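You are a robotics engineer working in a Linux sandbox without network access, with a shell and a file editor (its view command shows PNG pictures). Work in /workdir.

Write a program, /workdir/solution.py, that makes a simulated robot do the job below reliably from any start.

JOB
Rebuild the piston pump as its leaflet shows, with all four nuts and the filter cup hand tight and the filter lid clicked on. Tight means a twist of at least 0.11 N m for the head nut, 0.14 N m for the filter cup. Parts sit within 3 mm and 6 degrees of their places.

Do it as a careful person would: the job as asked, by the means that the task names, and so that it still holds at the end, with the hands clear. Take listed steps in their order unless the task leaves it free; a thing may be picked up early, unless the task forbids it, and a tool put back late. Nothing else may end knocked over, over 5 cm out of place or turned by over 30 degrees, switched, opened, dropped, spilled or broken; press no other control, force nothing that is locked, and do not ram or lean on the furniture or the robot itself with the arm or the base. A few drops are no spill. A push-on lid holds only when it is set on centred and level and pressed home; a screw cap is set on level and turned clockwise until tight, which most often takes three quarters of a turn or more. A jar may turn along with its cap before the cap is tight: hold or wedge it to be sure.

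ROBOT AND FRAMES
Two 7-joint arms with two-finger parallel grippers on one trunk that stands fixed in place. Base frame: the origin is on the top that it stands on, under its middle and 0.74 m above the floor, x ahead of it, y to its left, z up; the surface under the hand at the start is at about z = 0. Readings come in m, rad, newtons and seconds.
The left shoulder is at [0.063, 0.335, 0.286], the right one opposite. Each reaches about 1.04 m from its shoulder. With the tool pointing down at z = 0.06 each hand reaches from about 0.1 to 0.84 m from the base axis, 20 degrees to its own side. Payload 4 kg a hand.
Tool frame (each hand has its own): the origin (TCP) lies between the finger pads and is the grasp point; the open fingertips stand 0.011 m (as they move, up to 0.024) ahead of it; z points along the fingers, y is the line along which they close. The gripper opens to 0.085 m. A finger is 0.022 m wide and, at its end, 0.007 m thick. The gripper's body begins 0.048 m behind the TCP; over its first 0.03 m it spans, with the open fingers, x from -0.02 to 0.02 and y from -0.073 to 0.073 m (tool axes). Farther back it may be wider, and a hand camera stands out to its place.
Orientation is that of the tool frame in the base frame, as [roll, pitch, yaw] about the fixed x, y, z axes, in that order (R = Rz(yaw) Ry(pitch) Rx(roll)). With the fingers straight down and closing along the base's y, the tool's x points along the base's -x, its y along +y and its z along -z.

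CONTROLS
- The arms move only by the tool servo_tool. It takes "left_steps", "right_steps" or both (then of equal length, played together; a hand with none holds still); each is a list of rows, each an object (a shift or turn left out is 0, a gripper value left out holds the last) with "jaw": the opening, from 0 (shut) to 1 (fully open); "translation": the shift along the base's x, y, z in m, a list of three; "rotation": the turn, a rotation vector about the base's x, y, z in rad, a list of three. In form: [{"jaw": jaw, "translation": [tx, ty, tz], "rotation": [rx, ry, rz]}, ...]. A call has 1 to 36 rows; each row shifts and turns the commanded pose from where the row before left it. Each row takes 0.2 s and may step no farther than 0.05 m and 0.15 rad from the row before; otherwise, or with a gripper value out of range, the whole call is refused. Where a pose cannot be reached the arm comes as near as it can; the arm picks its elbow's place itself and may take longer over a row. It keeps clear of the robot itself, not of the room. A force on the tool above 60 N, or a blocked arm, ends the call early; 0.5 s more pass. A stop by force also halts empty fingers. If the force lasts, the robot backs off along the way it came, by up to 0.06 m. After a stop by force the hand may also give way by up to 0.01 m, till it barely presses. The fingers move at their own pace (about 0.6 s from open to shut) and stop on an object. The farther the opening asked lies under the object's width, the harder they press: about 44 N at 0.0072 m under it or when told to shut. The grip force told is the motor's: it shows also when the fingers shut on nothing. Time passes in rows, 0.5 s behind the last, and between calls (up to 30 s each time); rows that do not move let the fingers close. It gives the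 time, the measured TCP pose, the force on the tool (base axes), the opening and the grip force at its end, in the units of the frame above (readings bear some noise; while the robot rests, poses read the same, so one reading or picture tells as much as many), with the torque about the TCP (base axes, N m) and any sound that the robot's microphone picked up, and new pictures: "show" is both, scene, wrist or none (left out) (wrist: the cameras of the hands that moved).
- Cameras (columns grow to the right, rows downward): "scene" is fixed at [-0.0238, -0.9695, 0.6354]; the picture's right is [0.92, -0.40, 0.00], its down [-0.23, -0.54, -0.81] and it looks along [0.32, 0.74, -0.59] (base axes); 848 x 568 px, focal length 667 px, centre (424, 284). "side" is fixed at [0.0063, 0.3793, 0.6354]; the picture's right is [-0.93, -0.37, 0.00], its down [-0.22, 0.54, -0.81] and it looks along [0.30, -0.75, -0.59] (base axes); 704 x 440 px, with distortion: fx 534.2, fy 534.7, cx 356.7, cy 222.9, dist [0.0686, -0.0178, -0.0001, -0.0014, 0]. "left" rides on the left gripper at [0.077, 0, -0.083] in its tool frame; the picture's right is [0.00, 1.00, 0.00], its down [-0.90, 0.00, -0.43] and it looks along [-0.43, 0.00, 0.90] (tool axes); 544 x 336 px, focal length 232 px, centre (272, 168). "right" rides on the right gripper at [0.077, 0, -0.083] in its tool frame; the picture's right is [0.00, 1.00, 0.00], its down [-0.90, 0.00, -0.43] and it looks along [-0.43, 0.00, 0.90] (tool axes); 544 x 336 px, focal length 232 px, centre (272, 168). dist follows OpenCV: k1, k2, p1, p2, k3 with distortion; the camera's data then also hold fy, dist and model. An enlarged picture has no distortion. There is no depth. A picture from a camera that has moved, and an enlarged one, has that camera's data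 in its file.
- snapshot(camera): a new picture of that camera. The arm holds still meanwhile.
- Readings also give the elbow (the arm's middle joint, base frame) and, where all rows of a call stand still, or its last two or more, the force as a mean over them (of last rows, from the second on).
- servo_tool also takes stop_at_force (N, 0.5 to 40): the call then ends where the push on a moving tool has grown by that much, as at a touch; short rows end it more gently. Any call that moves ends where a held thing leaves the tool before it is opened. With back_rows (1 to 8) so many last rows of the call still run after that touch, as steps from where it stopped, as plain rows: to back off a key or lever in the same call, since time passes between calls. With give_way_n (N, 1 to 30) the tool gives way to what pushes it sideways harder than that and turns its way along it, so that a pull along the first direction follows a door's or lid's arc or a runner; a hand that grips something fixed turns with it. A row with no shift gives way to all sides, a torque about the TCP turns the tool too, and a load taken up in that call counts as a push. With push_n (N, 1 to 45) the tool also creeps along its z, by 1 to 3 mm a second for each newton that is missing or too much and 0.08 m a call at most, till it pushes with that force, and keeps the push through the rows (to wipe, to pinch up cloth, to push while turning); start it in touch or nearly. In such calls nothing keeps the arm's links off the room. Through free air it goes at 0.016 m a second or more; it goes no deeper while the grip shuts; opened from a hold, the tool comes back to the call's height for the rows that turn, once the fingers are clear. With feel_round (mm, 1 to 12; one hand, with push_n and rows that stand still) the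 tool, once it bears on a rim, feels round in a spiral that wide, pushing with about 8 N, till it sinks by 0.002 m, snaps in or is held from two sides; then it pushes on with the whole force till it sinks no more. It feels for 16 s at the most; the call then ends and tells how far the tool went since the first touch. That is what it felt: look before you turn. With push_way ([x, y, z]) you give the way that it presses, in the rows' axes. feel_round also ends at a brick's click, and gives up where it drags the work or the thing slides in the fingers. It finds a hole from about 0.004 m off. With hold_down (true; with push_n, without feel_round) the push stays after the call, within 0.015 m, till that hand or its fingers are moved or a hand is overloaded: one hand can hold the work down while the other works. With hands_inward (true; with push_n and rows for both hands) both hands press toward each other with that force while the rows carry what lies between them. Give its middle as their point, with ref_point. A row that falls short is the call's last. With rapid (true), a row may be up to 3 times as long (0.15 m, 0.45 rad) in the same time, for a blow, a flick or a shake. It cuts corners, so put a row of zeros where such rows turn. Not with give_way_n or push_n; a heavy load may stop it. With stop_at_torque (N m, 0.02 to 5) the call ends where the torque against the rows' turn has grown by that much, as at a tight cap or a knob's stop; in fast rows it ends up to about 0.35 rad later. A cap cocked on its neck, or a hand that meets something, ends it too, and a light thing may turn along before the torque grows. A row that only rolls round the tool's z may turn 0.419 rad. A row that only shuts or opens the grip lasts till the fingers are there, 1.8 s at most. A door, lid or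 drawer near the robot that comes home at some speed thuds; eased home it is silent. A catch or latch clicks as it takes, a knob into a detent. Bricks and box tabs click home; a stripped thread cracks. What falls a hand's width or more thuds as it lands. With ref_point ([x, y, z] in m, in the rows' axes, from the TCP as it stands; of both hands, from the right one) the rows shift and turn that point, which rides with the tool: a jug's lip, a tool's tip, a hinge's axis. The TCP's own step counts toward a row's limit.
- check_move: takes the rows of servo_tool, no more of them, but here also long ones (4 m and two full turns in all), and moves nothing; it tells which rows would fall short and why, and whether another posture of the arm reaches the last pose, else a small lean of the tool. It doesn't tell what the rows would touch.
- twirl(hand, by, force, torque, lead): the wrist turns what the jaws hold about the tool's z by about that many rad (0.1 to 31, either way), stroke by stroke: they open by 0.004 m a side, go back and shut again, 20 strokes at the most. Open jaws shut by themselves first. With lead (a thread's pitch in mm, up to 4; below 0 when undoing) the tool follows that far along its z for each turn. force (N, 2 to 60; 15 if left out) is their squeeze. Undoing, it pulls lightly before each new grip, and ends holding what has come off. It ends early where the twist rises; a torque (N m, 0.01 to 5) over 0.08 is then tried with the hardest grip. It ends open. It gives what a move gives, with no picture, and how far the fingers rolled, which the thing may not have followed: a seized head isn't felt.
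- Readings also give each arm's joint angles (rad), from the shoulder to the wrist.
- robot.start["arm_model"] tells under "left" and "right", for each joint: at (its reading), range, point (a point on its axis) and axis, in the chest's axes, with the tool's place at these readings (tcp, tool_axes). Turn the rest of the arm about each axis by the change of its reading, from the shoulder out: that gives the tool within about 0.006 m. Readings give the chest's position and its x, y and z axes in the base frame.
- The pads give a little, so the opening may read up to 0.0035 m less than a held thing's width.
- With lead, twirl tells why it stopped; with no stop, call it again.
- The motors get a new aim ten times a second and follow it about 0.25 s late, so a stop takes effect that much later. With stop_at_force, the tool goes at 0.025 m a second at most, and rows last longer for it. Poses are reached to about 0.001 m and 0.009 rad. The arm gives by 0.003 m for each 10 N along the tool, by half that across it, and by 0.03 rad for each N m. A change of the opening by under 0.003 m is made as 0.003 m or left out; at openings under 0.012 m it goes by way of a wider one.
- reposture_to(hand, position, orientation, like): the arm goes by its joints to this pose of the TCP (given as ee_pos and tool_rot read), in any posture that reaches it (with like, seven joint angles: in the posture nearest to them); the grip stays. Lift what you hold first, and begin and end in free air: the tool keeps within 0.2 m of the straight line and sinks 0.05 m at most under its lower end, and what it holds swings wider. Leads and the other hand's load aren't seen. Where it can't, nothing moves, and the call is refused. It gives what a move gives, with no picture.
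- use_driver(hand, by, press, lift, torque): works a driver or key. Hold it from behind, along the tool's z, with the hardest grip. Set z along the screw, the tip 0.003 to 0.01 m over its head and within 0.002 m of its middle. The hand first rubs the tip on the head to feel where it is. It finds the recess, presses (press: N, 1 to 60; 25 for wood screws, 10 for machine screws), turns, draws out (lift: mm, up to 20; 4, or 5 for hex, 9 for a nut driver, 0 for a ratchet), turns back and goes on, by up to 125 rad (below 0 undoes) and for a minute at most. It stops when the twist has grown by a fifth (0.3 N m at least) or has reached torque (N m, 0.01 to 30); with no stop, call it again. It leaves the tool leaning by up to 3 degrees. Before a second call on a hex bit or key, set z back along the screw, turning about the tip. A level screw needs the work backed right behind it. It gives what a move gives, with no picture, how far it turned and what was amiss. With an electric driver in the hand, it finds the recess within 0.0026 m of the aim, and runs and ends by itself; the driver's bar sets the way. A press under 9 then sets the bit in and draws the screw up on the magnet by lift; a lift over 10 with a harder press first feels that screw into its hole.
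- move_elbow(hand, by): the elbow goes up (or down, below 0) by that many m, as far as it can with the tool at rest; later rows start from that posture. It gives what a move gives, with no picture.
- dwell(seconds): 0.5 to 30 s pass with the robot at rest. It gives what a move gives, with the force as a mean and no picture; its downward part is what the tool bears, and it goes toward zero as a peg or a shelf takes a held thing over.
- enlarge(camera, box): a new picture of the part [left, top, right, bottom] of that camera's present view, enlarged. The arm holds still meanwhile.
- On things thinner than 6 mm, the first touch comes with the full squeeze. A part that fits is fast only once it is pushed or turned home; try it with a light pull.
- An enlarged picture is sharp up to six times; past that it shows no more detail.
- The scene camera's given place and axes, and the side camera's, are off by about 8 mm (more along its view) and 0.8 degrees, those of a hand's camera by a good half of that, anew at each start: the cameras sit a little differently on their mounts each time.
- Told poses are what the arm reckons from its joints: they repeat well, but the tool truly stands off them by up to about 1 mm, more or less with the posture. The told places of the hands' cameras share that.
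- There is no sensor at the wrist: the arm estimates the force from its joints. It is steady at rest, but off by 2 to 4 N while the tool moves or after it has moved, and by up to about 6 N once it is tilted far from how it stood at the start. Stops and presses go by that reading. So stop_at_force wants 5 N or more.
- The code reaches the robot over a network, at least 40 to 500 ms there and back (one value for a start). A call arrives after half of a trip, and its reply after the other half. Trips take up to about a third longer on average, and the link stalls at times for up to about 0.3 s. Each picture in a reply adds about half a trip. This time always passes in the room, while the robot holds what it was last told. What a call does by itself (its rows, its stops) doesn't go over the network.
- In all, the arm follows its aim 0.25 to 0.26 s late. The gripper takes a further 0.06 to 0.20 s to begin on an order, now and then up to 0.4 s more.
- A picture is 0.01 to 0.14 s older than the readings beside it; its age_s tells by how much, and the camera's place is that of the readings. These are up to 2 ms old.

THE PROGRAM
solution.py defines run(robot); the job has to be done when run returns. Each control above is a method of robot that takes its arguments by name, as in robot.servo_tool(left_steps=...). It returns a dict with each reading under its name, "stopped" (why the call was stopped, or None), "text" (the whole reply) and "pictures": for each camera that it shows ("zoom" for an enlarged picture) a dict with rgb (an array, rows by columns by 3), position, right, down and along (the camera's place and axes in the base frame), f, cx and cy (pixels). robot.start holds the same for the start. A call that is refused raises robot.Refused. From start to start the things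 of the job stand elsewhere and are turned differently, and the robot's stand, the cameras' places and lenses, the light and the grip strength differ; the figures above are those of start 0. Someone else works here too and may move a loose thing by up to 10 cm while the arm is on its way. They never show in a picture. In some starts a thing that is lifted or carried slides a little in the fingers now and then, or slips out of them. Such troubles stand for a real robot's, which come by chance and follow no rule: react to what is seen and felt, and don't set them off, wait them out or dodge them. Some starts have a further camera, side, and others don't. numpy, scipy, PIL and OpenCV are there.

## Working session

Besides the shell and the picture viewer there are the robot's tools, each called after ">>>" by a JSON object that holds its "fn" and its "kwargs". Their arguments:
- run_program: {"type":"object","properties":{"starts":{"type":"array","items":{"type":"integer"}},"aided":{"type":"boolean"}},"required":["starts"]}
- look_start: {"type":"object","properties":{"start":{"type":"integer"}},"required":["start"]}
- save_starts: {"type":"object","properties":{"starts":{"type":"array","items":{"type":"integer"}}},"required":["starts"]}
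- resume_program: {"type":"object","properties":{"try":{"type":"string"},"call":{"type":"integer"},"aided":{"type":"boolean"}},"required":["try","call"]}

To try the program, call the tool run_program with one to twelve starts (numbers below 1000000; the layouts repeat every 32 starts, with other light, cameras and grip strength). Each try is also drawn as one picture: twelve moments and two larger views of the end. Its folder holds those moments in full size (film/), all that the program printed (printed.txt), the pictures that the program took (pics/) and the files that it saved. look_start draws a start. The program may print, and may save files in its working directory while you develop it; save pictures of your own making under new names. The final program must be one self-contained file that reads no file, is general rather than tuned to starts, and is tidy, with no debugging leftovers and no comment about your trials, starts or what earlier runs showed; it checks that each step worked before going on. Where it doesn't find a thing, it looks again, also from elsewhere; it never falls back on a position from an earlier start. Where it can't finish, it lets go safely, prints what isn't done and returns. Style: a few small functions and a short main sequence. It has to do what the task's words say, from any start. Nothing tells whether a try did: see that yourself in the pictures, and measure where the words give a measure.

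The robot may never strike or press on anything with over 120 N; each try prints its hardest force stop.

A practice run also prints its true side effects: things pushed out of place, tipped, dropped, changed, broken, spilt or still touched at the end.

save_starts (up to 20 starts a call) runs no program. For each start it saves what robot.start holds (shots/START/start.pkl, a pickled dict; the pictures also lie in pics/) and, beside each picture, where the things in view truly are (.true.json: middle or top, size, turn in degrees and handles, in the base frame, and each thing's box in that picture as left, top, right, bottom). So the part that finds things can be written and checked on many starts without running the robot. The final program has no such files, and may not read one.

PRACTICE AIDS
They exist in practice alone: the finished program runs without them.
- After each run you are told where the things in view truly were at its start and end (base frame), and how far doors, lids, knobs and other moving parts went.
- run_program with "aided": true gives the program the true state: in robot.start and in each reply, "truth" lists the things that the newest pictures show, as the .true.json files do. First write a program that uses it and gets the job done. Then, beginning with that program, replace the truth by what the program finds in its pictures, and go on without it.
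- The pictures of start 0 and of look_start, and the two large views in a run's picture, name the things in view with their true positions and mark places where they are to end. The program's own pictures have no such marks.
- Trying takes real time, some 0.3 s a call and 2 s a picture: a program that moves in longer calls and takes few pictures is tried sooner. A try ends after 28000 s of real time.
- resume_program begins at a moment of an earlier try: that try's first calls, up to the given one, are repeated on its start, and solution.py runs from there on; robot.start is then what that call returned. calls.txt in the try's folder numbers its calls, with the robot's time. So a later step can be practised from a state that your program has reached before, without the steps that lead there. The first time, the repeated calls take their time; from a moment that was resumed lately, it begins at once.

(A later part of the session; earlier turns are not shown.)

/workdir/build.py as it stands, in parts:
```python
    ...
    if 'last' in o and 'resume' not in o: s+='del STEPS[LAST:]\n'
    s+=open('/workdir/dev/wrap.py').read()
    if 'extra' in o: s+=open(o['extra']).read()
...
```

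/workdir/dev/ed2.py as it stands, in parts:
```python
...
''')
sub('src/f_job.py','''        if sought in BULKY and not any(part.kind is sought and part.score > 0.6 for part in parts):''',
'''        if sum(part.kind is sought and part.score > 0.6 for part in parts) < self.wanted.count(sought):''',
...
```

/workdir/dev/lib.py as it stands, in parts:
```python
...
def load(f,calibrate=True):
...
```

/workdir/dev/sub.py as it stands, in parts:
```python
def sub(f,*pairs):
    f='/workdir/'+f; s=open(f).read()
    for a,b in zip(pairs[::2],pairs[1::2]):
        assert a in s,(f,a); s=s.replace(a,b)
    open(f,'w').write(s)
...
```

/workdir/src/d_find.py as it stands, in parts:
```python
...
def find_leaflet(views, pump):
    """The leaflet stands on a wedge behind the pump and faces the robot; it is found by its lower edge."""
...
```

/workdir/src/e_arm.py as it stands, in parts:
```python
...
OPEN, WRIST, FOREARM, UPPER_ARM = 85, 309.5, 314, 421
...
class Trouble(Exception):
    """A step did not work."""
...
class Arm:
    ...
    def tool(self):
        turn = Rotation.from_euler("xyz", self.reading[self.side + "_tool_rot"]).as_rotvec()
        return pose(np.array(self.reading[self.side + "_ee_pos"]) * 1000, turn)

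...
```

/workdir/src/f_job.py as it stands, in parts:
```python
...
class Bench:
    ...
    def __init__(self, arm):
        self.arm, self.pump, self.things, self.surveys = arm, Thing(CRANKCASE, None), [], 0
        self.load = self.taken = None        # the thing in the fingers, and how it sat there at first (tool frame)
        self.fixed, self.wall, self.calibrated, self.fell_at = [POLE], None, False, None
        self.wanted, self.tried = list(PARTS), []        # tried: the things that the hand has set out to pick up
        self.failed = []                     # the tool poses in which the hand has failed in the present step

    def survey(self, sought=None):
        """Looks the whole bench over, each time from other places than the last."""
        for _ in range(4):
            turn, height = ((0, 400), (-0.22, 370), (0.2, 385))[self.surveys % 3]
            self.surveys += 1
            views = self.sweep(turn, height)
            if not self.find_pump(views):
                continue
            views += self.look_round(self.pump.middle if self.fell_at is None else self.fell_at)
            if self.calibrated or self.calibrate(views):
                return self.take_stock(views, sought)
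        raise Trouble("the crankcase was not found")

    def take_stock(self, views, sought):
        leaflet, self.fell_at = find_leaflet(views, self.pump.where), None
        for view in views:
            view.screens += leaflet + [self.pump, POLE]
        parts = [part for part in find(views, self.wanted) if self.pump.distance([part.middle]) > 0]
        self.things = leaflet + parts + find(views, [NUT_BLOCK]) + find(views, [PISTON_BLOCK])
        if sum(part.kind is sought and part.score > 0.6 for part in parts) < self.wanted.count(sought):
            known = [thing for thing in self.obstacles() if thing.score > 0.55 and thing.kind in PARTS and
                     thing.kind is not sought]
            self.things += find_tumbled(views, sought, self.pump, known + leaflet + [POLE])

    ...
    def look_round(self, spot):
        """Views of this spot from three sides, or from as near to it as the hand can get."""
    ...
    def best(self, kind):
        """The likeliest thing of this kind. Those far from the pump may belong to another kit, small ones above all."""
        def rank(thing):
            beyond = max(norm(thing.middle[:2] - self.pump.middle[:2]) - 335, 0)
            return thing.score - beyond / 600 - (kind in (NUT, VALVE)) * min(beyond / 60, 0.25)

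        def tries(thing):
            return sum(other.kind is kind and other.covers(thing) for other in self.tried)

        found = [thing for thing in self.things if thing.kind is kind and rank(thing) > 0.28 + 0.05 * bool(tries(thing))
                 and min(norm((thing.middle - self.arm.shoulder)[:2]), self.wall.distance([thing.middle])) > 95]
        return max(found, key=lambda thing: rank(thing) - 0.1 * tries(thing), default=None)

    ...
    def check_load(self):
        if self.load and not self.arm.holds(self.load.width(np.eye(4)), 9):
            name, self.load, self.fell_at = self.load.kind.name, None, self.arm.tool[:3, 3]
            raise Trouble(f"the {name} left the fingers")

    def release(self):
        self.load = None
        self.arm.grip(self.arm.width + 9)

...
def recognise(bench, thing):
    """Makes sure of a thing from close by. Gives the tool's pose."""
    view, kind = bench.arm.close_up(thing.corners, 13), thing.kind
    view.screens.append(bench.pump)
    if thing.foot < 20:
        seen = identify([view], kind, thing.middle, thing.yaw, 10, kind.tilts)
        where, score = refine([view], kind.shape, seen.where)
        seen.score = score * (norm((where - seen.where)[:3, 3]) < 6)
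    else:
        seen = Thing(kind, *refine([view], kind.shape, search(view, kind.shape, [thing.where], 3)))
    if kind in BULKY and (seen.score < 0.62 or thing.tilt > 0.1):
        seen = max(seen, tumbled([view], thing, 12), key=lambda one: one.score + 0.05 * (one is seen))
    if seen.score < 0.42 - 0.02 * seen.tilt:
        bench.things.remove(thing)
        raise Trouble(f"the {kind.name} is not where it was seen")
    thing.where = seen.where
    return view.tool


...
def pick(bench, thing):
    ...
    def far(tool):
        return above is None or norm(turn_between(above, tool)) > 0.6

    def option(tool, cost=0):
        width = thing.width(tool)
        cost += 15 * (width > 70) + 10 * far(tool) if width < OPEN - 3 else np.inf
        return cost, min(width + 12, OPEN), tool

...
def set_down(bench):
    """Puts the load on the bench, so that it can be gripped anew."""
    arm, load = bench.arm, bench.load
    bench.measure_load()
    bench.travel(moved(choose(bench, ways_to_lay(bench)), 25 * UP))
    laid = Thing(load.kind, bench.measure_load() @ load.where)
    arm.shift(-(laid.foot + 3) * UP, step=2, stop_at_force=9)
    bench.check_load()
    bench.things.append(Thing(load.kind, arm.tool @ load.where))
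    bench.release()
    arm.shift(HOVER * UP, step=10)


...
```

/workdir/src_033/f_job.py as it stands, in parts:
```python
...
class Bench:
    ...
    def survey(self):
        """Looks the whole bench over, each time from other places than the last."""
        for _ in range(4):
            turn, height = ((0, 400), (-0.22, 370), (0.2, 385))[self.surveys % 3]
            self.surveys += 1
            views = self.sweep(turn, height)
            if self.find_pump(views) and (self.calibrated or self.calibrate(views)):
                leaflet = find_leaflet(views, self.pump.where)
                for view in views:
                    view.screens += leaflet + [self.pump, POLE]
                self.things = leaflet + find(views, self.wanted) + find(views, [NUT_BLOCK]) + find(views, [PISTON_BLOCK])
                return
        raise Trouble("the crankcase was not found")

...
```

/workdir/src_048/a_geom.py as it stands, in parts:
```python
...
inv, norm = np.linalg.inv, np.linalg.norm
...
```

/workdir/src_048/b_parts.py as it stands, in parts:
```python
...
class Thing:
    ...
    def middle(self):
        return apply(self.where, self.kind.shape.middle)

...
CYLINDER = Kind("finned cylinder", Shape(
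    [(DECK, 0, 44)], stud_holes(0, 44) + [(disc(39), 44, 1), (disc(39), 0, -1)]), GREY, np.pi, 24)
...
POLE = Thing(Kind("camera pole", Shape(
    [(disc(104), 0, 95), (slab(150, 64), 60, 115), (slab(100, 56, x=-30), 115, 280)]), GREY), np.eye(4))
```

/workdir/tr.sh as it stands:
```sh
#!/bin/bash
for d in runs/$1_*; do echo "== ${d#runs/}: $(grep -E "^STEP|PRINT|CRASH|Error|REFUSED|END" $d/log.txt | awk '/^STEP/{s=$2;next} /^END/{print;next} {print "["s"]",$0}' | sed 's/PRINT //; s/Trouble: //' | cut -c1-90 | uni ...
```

```bash
cd /workdir && f(){ sed -n "/STEP $2 /,/STEP $3 /p" runs/$1/log.txt | grep -vE "check| told| mount| found (valve|disc|cyl|head|filter|plea|nut|piston|leaf)" | sed 's/|q.*el [0-9.]* |//; s/  */ /g; s/{.stop_at_force.: /sf/; s/ Mz [-0-9.]*//; s/servo //' | awk '!/ (399|400|369|370|384|385|249|250|204|205)\.[0-9]? ?\] F/' | cut -c1-${4:-130}; }; f 059_start1031 0 1 150 > /tmp/l.txt; sed -n '/fit 4 recog/,/fit 11 recog/p' /tmp/l.txt; echo ...; sed -n '/fit 26 recog/,/fit 34 /p' /tmp/l.txt | head -60; grep -m3 "check" runs/059_start1031/log.txt | cut -c1-250; grep " found" runs/059_start1031/log.txt | sed -n 13,24p | cut -c1-200
```

```text
 fit 4 recognise [216.6 -59.81 -0.28] yaw 167.2 tilt [0. 0.] score 0.82 
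 #79 181.0 2 sf12} [223.7 -61.9 68.6] F [0.6, 0.4, -1.2] w 68.4 0.1 
 #80 182.9 6 sf8} [223.4 -62. 49.9] F [-0.1, 0.8, 0.1] w 68.4 0.1 stopped in row 6 (right hand): the force on the tool changed by as much as was asked
 #81 184.3 3 [222.9 -61.7 111.1] F [-1.3, 0.5, -1.5] w 68.4 0.0 
 #83 188.3 15 [218.2 -60.2 161.3] F [1.1, 0.5, -0.5] w 85.2 0.1 
 #84 191.4 2 sf14} [215.8 -59.8 97.4] F [0.8, 0.0, 0.7] w 85.2 0.1 
 fit hover finned cylinder [216.75 -60.45 -0. ] yaw 167.3 tilt [0. 0.] moved [ 0.03 -0.62 -0. ] score 0.80 SIDE 0 []
 fit 5 recognise [216.74 -60.5 -0.12] yaw 167.3 tilt [0. 0.] score 0.80 
 #87 194.2 2 sf12} [217.9 -61.7 62.8] F [0.2, 1.0, 0.9] w 85.2 0.1 
 #88 195.9 6 sf8} [218.3 -61.5 37.2] F [2.6, 1.4, -0.4] w 85.2 0.0 
 #89 197.1 2 [218.3 -61.5 37.5] F [2.4, 1.0, -0.1] w 78.0 35.2 
 #91 198.5 3 [218.2 -61.5 77.8] F [-0.8, 2.1, -5.7] w 78.0 35.3 
 fit 6 measure_load [217.88 -60.44 39.96] yaw 167.6 tilt [-0.27 -0.09] score 0.80 off [ 0.06 0.17 -0.43] 
 #94 201.6 5 [208.2 -84.8 189.1] F [-0.2, 1.7, -5.2] w 78.0 35.6 
 #95 207.3 3 sf14} [207.2 -84.7 63.1] F [1.8, 0.6, -3.3] w 78.0 35.7 
 fit 7 measure_load [206.77 -83.94 25.37] yaw 179.8 tilt [-0.41 -0.08] score 0.77 off [ 0.03 0.19 -0.41] 
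 #97 211.1 15 sf9} [207.3 -84.5 37.6] F [1.2, 0.3, 3.8] w 78.0 35.8 
 #98 212.7 2 [207.1 -84.5 37.6] F [0.2, 0.5, -1.6] w 85.2 0.1 
 #99 214.9 7 [207.1 -84.8 95.2] F [0.2, 0.4, -3.0] w 85.2 0.1 
 #101 216.4 3 [207.2 -84.4 162. ] F [0.9, 1.9, -1.8] w 85.2 0.2 
 #102 219.7 2 sf14} [206.9 -84.8 96.8] F [-0.5, -0.2, -0.1] w 85.2 0.0 
 fit hover finned cylinder [206.66 -83.47 0. ] yaw 179.9 tilt [0. 0.] moved [-0.61 0.95 0.17] score 0.76 SIDE 0 []
 fit 8 recognise [206.66 -83.63 -0.4 ] yaw 179.9 tilt [0. 0.] score 0.81 
 #105 222.4 2 sf12} [208.1 -84.2 62.6] F [0.5, 0.6, 0.6] w 85.2 0.0 
 #106 224.2 6 sf8} [207.6 -84.1 37.7] F [-1.3, 1.2, -2.1] w 85.2 0.1 
 #107 225.4 2 [207.8 -84. 37.8] F [-1.1, 1.1, -0.3] w 78.0 35.9 
 #109 226.7 3 [208.1 -83.8 78.1] F [0.5, 1.1, -4.4] w 78.0 36.1 
 fit 9 measure_load [207.48 -83.43 40. ] yaw 179.9 tilt [ 0.03 -0.11] score 0.78 off [ 0.01 -0.45 -0.36] 
 #112 229.4 4 [208. -84.9 188.5] F [-0.1, 0.3, -4.6] w 78.0 35.8 
 #113 235.8 3 sf14} [207. -83.1 63.2] F [0.9, -0.9, -5.2] w 78.0 36.0 
 fit 10 measure_load [206.1 -82.88 25.05] yaw 179.9 tilt [ 0.11 -0.11] score 0.76 off [ 0. -0.41 -0.38] 
 #115 240.0 14 sf9} [207.1 -82.9 37.8] F [1.3, 0.9, -0.9] w 78.0 36.3 stopped in row 14 (right hand): the force on the tool changed by as much as was 
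 #116 241.2 2 [207.2 -82.8 37.9] F [1.4, 0.7, 1.7] w 85.2 0.0 
 #117 243.2 7 [206.8 -83.2 97.7] F [-0.1, 0.1, -4.4] w 85.2 0.1 
 #119 244.7 3 [207.7 -83.3 162.2] F [0.7, 1.2, -0.7] w 85.2 0.1 
 #120 247.9 2 sf14} [206.5 -83.7 97. ] F [0.9, 0.7, 0.2] w 85.2 0.1 
 fit hover finned cylinder [206.53 -82.2 0. ] yaw 179.9 tilt [0. 0.] moved [-0.51 1.19 0.14] score 0.78 SIDE 0 []
 fit 11 recognise [206.54 -82.34 -0.35] yaw 179.9 tilt [0. 0.] score 0.82 
...
 fit 26 recognise [207.74 -83.21 -0.63] yaw 0.0 tilt [0. 0.] score 0.83 
 #246 467.3 2 sf12} [207.7 -83.8 62.9] F [-0.6, 0.5, 0.6] w 85.2 0.0 
 #247 469.1 6 sf8} [207.4 -84.1 37.8] F [-0.2, 2.1, 0.8] w 85.2 0.1 
 #248 470.3 2 [207.6 -83.7 38.2] F [-0.5, 1.9, 0.6] w 78.0 36.0 
 #250 471.7 3 [207. -84. 78.1] F [-0.1, 0.2, -5.5] w 78.0 35.3 
 fit 27 measure_load [206.81 -83.54 39.45] yaw 0.0 tilt [0.12 0.05] score 0.81 off [ 0.01 -0.23 -0.43] 
 #253 474.5 4 [209.9 -83.8 188.6] F [0.6, 2.1, -4.3] w 78.0 36.0 
 #254 480.1 3 sf14} [208. -85. 63.3] F [1.0, 0.4, -3.5] w 78.0 34.8 
 fit 28 measure_load [207.2 -84.35 25.05] yaw 0.4 tilt [0.11 0.01] score 0.81 off [ 0.03 -0.25 -0.44] 
 #256 484.0 14 sf9} [207.8 -83.8 38.2] F [1.3, 0.0, -2.9] w 78.0 36.0 stopped in row 14 (right hand): the force on the tool changed by as much as was 
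 #257 485.4 2 [207.8 -83.7 38.3] F [-0.2, -0.2, 0.0] w 85.2 0.1 
 #258 487.4 7 [208.2 -84.1 98.5] F [-0.5, 2.5, -2.5] w 85.2 0.2 
 #260 489.0 3 [208.4 -84.1 162.1] F [1.1, 0.7, -2.0] w 85.2 0.0 
 #261 492.2 2 sf14} [207.4 -84.7 97.1] F [0.6, 1.1, 1.4] w 85.2 0.2 
 fit hover finned cylinder [207.11 -83.6 0. ] yaw 0.3 tilt [0. 0.] moved [-0.69 0.63 0.17] score 0.80 SIDE 0 []
 fit 29 recognise [207.11 -83.47 -0.3 ] yaw 0.3 tilt [0. 0.] score 0.82 
 #264 494.8 2 sf12} [207.6 -84.1 62.2] F [-0.1, 1.6, -1.4] w 85.2 0.1 
 #265 496.6 6 sf8} [207.2 -83.7 37.2] F [-0.6, 2.8, 0.0] w 85.2 0.0 
 #266 498.0 2 [207. -83.7 37.3] F [-1.4, 1.6, 1.4] w 78.0 35.4 
 #268 499.6 3 [207.8 -83.7 77.3] F [2.1, 0.8, -2.8] w 66.3 0.0 stopped in row 3 (right hand): the held thing left the tool; the commanded pose is now 
PRINT Trouble: the finned cylinder left the fingers.
SURVEY
 found finned cylinder 0.75@212,-93,22
 #308 595.3 18 [211.4 -93.1 161.8] F [-1.2, 0.4, -0.9] w 85.2 0.0 
 #309 598.4 2 sf14} [211.4 -93.1 97.1] F [1.3, -0.9, 1.0] w 85.2 0.0 
 fit hover finned cylinder [211.58 -93.52 0. ] yaw 168.7 tilt [0. 0.] moved [-0.05 -0.43 0. ] score 0.78 SIDE 0 []
 fit 30 recognise [211.55 -93.64 -0.28] yaw 168.7 tilt [0. 0.] score 0.81 
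 #312 601.0 2 sf12} [212. -93.5 63. ] F [-0.4, -0.4, -0.3] w 85.2 0.0 
 #313 602.9 6 sf8} [212.4 -94. 37.9] F [1.6, 0.7, 1.4] w 85.2 0.1 
 #314 604.2 2 [212.4 -94. 38. ] F [1.4, 0.7, 2.3] w 78.0 36.1 
 #316 605.6 3 [212.6 -93.9 77.7] F [0.0, 0.7, -4.9] w 78.0 36.1 
 fit 31 measure_load [211.92 -93.22 39.28] yaw 168.6 tilt [ 0.06 -0.05] score 0.78 off [-0.01 0.24 -0.36] 
 #319 608.3 5 [211.6 -92.5 189.3] F [1.1, 0.3, -3.4] w 66.3 0.0 stopped in row 4 (right hand): the held thing left the tool; the commanded pose is now
PRINT Trouble: the finned cylinder left the fingers.
SURVEY
 #345 649.1 36 [212. -92.5 251.1] F [-0.3, 0.4, -0.8] w 85.2 0.1 
 found finned cylinder 0.78@215,-86,22
 #354 693.7 25 [216.4 -84.5 162.3] F [2.6, 2.1, -0.5] w 68.4 0.0 
 #355 696.7 2 sf14} [215.6 -85.3 103.3] F [1.2, 1.6, -1.1] w 68.4 0.1 
 fit hover finned cylinder [215.33 -85.57 0. ] yaw 136.3 tilt [0. 0.] moved [ 0.14 -0.03 0. ] score 0.67 SIDE 0 []
 fit 32 recognise [215.58 -85.78 -0.98] yaw 136.4 tilt [0. 0.] score 0.82 
 #358 699.3 2 sf12} [216. -85.8 70. ] F [-0.3, -0.3, -0.4] w 68.4 0.1 
 #359 701.0 6 sf8} [216. -86.5 44.2] F [0.1, -1.2, -1.7] w 68.4 0.1 
 #360 702.2 2 [216.3 -86.5 45.4] F [-1.0, 2.0, 1.7] w 56.1 36.3 
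 #362 703.6 3 [216. -86.3 85.4] F [-0.3, 0.4, -5.5] w 56.1 35.7 
 #364 706.2 9 [ 329.7 -154.5 195.3] F [-1.7, 0.4, -2.3] w 56.1 35.8 
 fit 33 measure_load [ 328.8 -154.1 149.63] yaw 89.9 tilt [-0.04 -0.26] score 0.80 off [-0.01 -0.66 -0.35] 
 fit 34 measure_pump [ 329.04 -104.46 0. ] yaw -90.0 tilt [0. 0.] score 0.66 
 found finned cylinder 0.77@217,-60,22
 found piston 0.91@318,145,51
 found valve plate 0.70@416,44,16
 found disc valve 0.67@309,25,7 0.63@139,-342,19 0.57@218,-407,7
 found cylinder head 0.54@230,117,11
 found head nut 0.85@661,147,8 0.71@453,-125,8 0.69@438,-44,8 0.62@351,-302,8 0.60@165,-260,8 0.49@297,344,19 0.47@297,299,19
 found filter cup 0.72@155,5,15 0.40@673,-559,36(1.6)
 found pleated filter 0.77@603,-399,13
 found filter lid 0.54@421,-322,7
 found nut block
 found piston block 0.45@394,158,16
 found leaflet 1.00@650,-106,71
```

```bash
cd /workdir && cat > /tmp/e.py <<'EOF'
import sys; sys.path.insert(0,'/workdir/dev')
from sub import sub
sub('src/f_job.py',
'''        self.fixed, self.wall, self.calibrated, self.fell_at = [POLE], None, False, None
''','''        self.fixed, self.wall, self.calibrated = [POLE], None, False
        self.lost = {}                       # for each kind, the place where such a part went missing
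''',
'''        """Looks the whole bench over, each time from other places than the last."""
''','''        """Looks the whole bench over, each time from other places, and closely where the sought part went missing."""
''',
'''            views += self.look_round(self.pump.middle if self.fell_at is None else self.fell_at)
''','''            views += self.look_round(self.pump.middle)
            views += self.look_round(self.lost[sought]) if sought in self.lost else []
''',
'''        leaflet, self.fell_at = find_leaflet(views, self.pump.where), None
''','''        leaflet = find_leaflet(views, self.pump.where)
''',
'''        """The likeliest thing of this kind. Those far from the pump may belong to another kit, small ones above all."""
        def rank(thing):
            beyond = max(norm(thing.middle[:2] - self.pump.middle[:2]) - 335, 0)
''','''        """The likeliest thing of this kind.

        One far from the pump and from where such a part went missing may belong to another kit, a small one above all.
        """
        def rank(thing):
            haunts = (self.pump.middle, 335), (self.lost.get(kind, self.pump.middle), 140)
            beyond = max(min(norm((thing.middle - place)[:2]) - radius for place, radius in haunts), 0)
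''',
'''            name, self.load, self.fell_at = self.load.kind.name, None, self.arm.tool[:3, 3]
            raise Trouble(f"the {name} left the fingers")
''','''            kind, self.load = self.load.kind, None
            self.lost[kind] = self.arm.tool[:3, 3]
            raise Trouble(f"the {kind.name} left the fingers")
''',
'''        bench.things.remove(thing)
        raise Trouble(f"the {kind.name} is not where it was seen")
''','''        bench.things.remove(thing)
        bench.lost.setdefault(kind, thing.middle)
        raise Trouble(f"the {kind.name} is not where it was seen")
''',
'''        cost += 15 * (width > 70) + 10 * far(tool) if width < OPEN - 3 else np.inf
''','''        lengthwise = 60 if kind is CYLINDER else 15        # held so, the cylinder can be moved but not put on
        cost += lengthwise * (width > 70) + 10 * far(tool) if width < OPEN - 3 else np.inf
''',
'''    """Puts the load on the bench, so that it can be gripped anew."""
''','''    """Puts the load on the bench, so that it can be gripped in another way."""
''',
'''    bench.things.append(Thing(load.kind, arm.tool @ load.where))
    bench.release()
''','''    bench.things.append(Thing(load.kind, arm.tool @ load.where))
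    bench.failed.append(arm.tool)
    bench.release()
''')
EOF
python /tmp/e.py; awk 'length>120' src/*.py; grep -n fell_at src/*.py dev/wrap.py; python build.py last=2 limit=1300
```

```text
1544 lines
```

>>> {"fn": "run_program", "kwargs": {"starts": [1026,1031,5052,1018], "aided": true}}

```text
start 1026: the program ran to its end; ended at 159 s after 85 calls; force stops 0; side effects: none; picture: runs/060_start1026/film.png
truly, at the start (base frame, m): finned cylinder middle [0.27, 0.055, 0.022], turned 100.0 degrees; piston middle [0.539, 0.168, 0.033], turned 155.0 degrees; valve plate middle [0.371, 0.036, 0.016], turned -99.0 degrees; disc valve middle [0.297, -0.433, 0.008], turned 161.0 degrees; disc valve middle [0.142, 0.034, 0.008], turned 153.0 degrees; cylinder head middle [0.458, -0.004, 0.018], turned 101.0 degrees; pleated filter middle [0.378, -0.28, 0.013], turned 164.0 degrees; head nut middle [0.253, -0.089, 0.008], turned 118.0 degrees; head nut middle [0.151, -0.409, 0.008], turned -177.0 degrees; head nut middle [0.195, -0.142, 0.008], turned -84.0 degrees; head nut middle [0.49, -0.173, 0.008], turned 118.0 degrees; filter cup middle [0.459, -0.251, 0.015], turned -117.0 degrees; filter lid middle [0.374, -0.41, 0.009], turned 5.0 degrees; pump leaflet middle [0.617, -0.088, 0.133], turned -90.0 degrees; pump crankcase middle [0.338, -0.105, 0.067], turned -90.0 degrees; short plate rest middle [0.371, 0.036, 0.006], turned -99.0 degrees
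truly, at the end (base frame, m): finned cylinder middle [0.33, -0.104, 0.072], turned 90.0 degrees; piston middle [0.33, -0.104, 0.057], turned 145.0 degrees; valve plate middle [0.371, 0.036, 0.016], turned -99.0 degrees; disc valve middle [0.297, -0.433, 0.008], turned 161.0 degrees; disc valve middle [0.142, 0.034, 0.008], turned 153.0 degrees; cylinder head middle [0.458, -0.004, 0.018], turned 101.0 degrees; pleated filter middle [0.378, -0.28, 0.013], turned 164.0 degrees; head nut middle [0.253, -0.089, 0.008], turned 118.0 degrees; head nut middle [0.151, -0.409, 0.008], turned -177.0 degrees; head nut middle [0.195, -0.142, 0.008], turned -84.0 degrees; head nut middle [0.49, -0.173, 0.008], turned 118.0 degrees; filter cup middle [0.459, -0.251, 0.015], turned -117.0 degrees; filter lid middle [0.374, -0.41, 0.009], turned 5.0 degrees; pump crankcase middle [0.338, -0.105, 0.067], turned -90.0 degrees; short plate rest middle [0.371, 0.036, 0.006], turned -99.0 degrees; pump leaflet middle [0.617, -0.088, 0.133], turned -90.0 degrees

start 1031: the program ran to its end; ended at 185 s after 114 calls; force stops 0; side effects: none; picture: runs/060_start1031/film.png
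truly, at the start (base frame, m): finned cylinder middle [0.152, -0.125, 0.022], turned 157.0 degrees; piston middle [0.32, 0.144, 0.033], turned -167.0 degrees; valve plate middle [0.417, 0.044, 0.016], turned -106.0 degrees; disc valve middle [0.219, -0.408, 0.008], turned 53.0 degrees; disc valve middle [0.31, 0.024, 0.008], turned -37.0 degrees; cylinder head middle [0.232, 0.116, 0.018], turned 17.0 degrees; pleated filter middle [0.604, -0.399, 0.013], turned 17.0 degrees; head nut middle [0.167, -0.261, 0.008], turned 51.0 degrees; head nut middle [0.352, -0.303, 0.008], turned 162.0 degrees; head nut middle [0.439, -0.044, 0.008], turned -151.0 degrees; head nut middle [0.454, -0.125, 0.008], turned -48.0 degrees; filter cup middle [0.156, 0.004, 0.015], turned -110.0 degrees; filter lid middle [0.423, -0.322, 0.009], turned 128.0 degrees; pump leaflet middle [0.608, -0.105, 0.133], turned -93.0 degrees; pump crankcase middle [0.338, -0.105, 0.067], turned -90.0 degrees; short plate rest middle [0.417, 0.044, 0.006], turned -106.0 degrees
truly, at the end (base frame, m): finned cylinder middle [0.33, -0.104, 0.072], turned -90.0 degrees; piston middle [0.33, -0.104, 0.057], turned 179.0 degrees; valve plate middle [0.417, 0.044, 0.016], turned -106.0 degrees; disc valve middle [0.219, -0.408, 0.008], turned 53.0 degrees; disc valve middle [0.31, 0.024, 0.008], turned -37.0 degrees; cylinder head middle [0.232, 0.116, 0.018], turned 17.0 degrees; pleated filter middle [0.604, -0.399, 0.013], turned 17.0 degrees; head nut middle [0.167, -0.261, 0.008], turned 51.0 degrees; head nut middle [0.352, -0.303, 0.008], turned 162.0 degrees; head nut middle [0.439, -0.044, 0.008], turned -151.0 degrees; head nut middle [0.454, -0.125, 0.008], turned -48.0 degrees; filter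 cup middle [0.156, 0.004, 0.015], turned -110.0 degrees; filter lid middle [0.423, -0.322, 0.009], turned 128.0 degrees; pump crankcase middle [0.338, -0.105, 0.067], turned -90.0 degrees; short plate rest middle [0.417, 0.044, 0.006], turned -106.0 degrees; pump leaflet middle [0.608, -0.105, 0.133], turned -93.0 degrees
truly, parts that move: light switch rocker turns from -7 (shut) to 7 (open) degrees: 7 at the start, 7 to 7 on the way, 7 at the end

start 5052: the program ran to its end; ended at 198 s after 106 calls; force stops 0; side effects: none; picture: runs/060_start5052/film.png
truly, at the start (base frame, m): finned cylinder middle [0.233, -0.308, 0.022], turned -21.0 degrees; piston middle [0.104, -0.45, 0.033], turned -169.0 degrees; valve plate middle [0.358, -0.31, 0.016], turned -99.0 degrees; disc valve middle [0.412, -0.514, 0.008], turned 44.0 degrees; disc valve middle [0.441, -0.44, 0.008], turned 148.0 degrees; cylinder head middle [0.214, -0.185, 0.018], turned 31.0 degrees; pleated filter middle [0.098, -0.723, 0.013], turned -71.0 degrees; head nut middle [0.112, -0.638, 0.008], turned 26.0 degrees; head nut middle [0.379, -0.587, 0.008], turned -39.0 degrees; head nut middle [0.348, -0.71, 0.008], turned -73.0 degrees; head nut middle [0.347, -0.563, 0.008], turned 9.0 degrees; filter cup middle [0.08, -0.558, 0.015], turned -174.0 degrees; filter lid middle [0.458, -0.733, 0.009], turned 88.0 degrees; pegged nut block middle [0.205, -0.645, 0.009], turned -90.0 degrees; pressure plate middle [0.355, -0.012, 0.024], turned -104.0 degrees; long plate rest middle [0.355, 0.06, 0.006], turned -90.0 degrees
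truly, at the end (base frame, m): finned cylinder middle [0.281, -0.455, 0.072], turned -90.0 degrees; piston middle [0.281, -0.455, 0.057], turned 169.0 degrees; valve plate middle [0.358, -0.31, 0.016], turned -99.0 degrees; disc valve middle [0.412, -0.514, 0.008], turned 44.0 degrees; disc valve middle [0.441, -0.44, 0.008], turned 148.0 degrees; cylinder head middle [0.214, -0.185, 0.018], turned 31.0 degrees; pleated filter middle [0.098, -0.723, 0.013], turned -71.0 degrees; head nut middle [0.112, -0.638, 0.008], turned 26.0 degrees; head nut middle [0.379, -0.587, 0.008], turned -39.0 degrees; head nut middle [0.348, -0.71, 0.008], turned -73.0 degrees; head nut middle [0.347, -0.563, 0.008], turned 9.0 degrees; filter cup middle [0.08, -0.558, 0.015], turned -174.0 degrees; filter lid middle [0.458, -0.733, 0.009], turned 88.0 degrees; pump crankcase middle [0.288, -0.455, 0.067], turned -90.0 degrees; short plate rest middle [0.358, -0.31, 0.006], turned -99.0 degrees; pump leaflet middle [0.564, -0.455, 0.133], turned -90.0 degrees
truly, parts that move: light switch rocker turns from -7 (shut) to 7 (open) degrees: 7 at the start, 7 to 7 on the way, 7 at the end

start 1018: the program ran to its end; ended at 216 s after 105 calls; force stops 0; side effects: none; picture: runs/060_start1018/film.png
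truly, at the start (base frame, m): finned cylinder middle [0.15, -0.207, 0.022], turned 43.0 degrees; piston middle [0.411, -0.286, 0.033], turned 119.0 degrees; valve plate middle [0.29, -0.231, 0.016], turned -54.0 degrees; disc valve middle [0.343, -0.526, 0.008], turned -66.0 degrees; disc valve middle [0.409, -0.633, 0.008], turned -159.0 degrees; cylinder head middle [0.112, -0.425, 0.018], turned 178.0 degrees; pleated filter middle [0.106, -0.632, 0.013], turned -127.0 degrees; head nut middle [0.456, -0.385, 0.008], turned 46.0 degrees; head nut middle [0.216, -0.365, 0.008], turned 45.0 degrees; head nut middle [0.365, -0.739, 0.008], turned 0.0 degrees; head nut middle [0.195, -0.439, 0.008], turned -96.0 degrees; filter cup middle [0.428, -0.573, 0.015], turned -176.0 degrees; filter lid middle [0.561, -0.693, 0.009], turned 2.0 degrees; pegged nut block middle [0.255, -0.595, 0.009], turned -90.0 degrees; spring bolt middle [0.298, -0.046, 0.018], turned -90.0 degrees; spring bolt middle [0.298, -0.002, 0.018], turned -90.0 degrees
truly, at the end (base frame, m): finned cylinder middle [0.33, -0.405, 0.072], turned -90.0 degrees; piston middle [0.331, -0.405, 0.057], turned 84.0 degrees; valve plate middle [0.29, -0.231, 0.016], turned -54.0 degrees; disc valve middle [0.343, -0.526, 0.008], turned -66.0 degrees; disc valve middle [0.409, -0.633, 0.008], turned -159.0 degrees; cylinder head middle [0.112, -0.425, 0.018], turned 178.0 degrees; pleated filter middle [0.106, -0.632, 0.013], turned -127.0 degrees; head nut middle [0.456, -0.385, 0.008], turned 46.0 degrees; head nut middle [0.216, -0.365, 0.008], turned 45.0 degrees; head nut middle [0.365, -0.739, 0.008], turned 0.0 degrees; head nut middle [0.195, -0.439, 0.008], turned -96.0 degrees; filter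 cup middle [0.428, -0.573, 0.015], turned -176.0 degrees; filter lid middle [0.561, -0.693, 0.009], turned 2.0 degrees; pump crankcase middle [0.338, -0.405, 0.067], turned -90.0 degrees; pump leaflet middle [0.608, -0.413, 0.133], turned -90.0 degrees; short plate rest middle [0.29, -0.231, 0.006], turned -54.0 degrees
truly, parts that move: light switch rocker turns from -7 (shut) to 7 (open) degrees: 7 at the start, 7 to 7 on the way, 7 at the end
```

```bash
cd /workdir && ls && wc -l src/*.py && ./tr.sh 060 | tail -30
```

```text
build.py
dev
final_048.py
hov.py
lay.py
lg.sh
pics
pp.py
runs
shots
solution.py
src
src_033
src_036
src_041
src_046
src_047
src_048
src_bak_025
st.sh
start0
summ.py
tr.sh
vv.py
  120 src/a_geom.py
  130 src/b_parts.py
  186 src/c_fit.py
  131 src/d_find.py
  212 src/e_arm.py
  659 src/f_job.py
 1438 total
== 060_start1018: END real 338 
== 060_start1026: END real 277 
== 060_start1031: END real 325 
== 060_start5052: END real 333 
```

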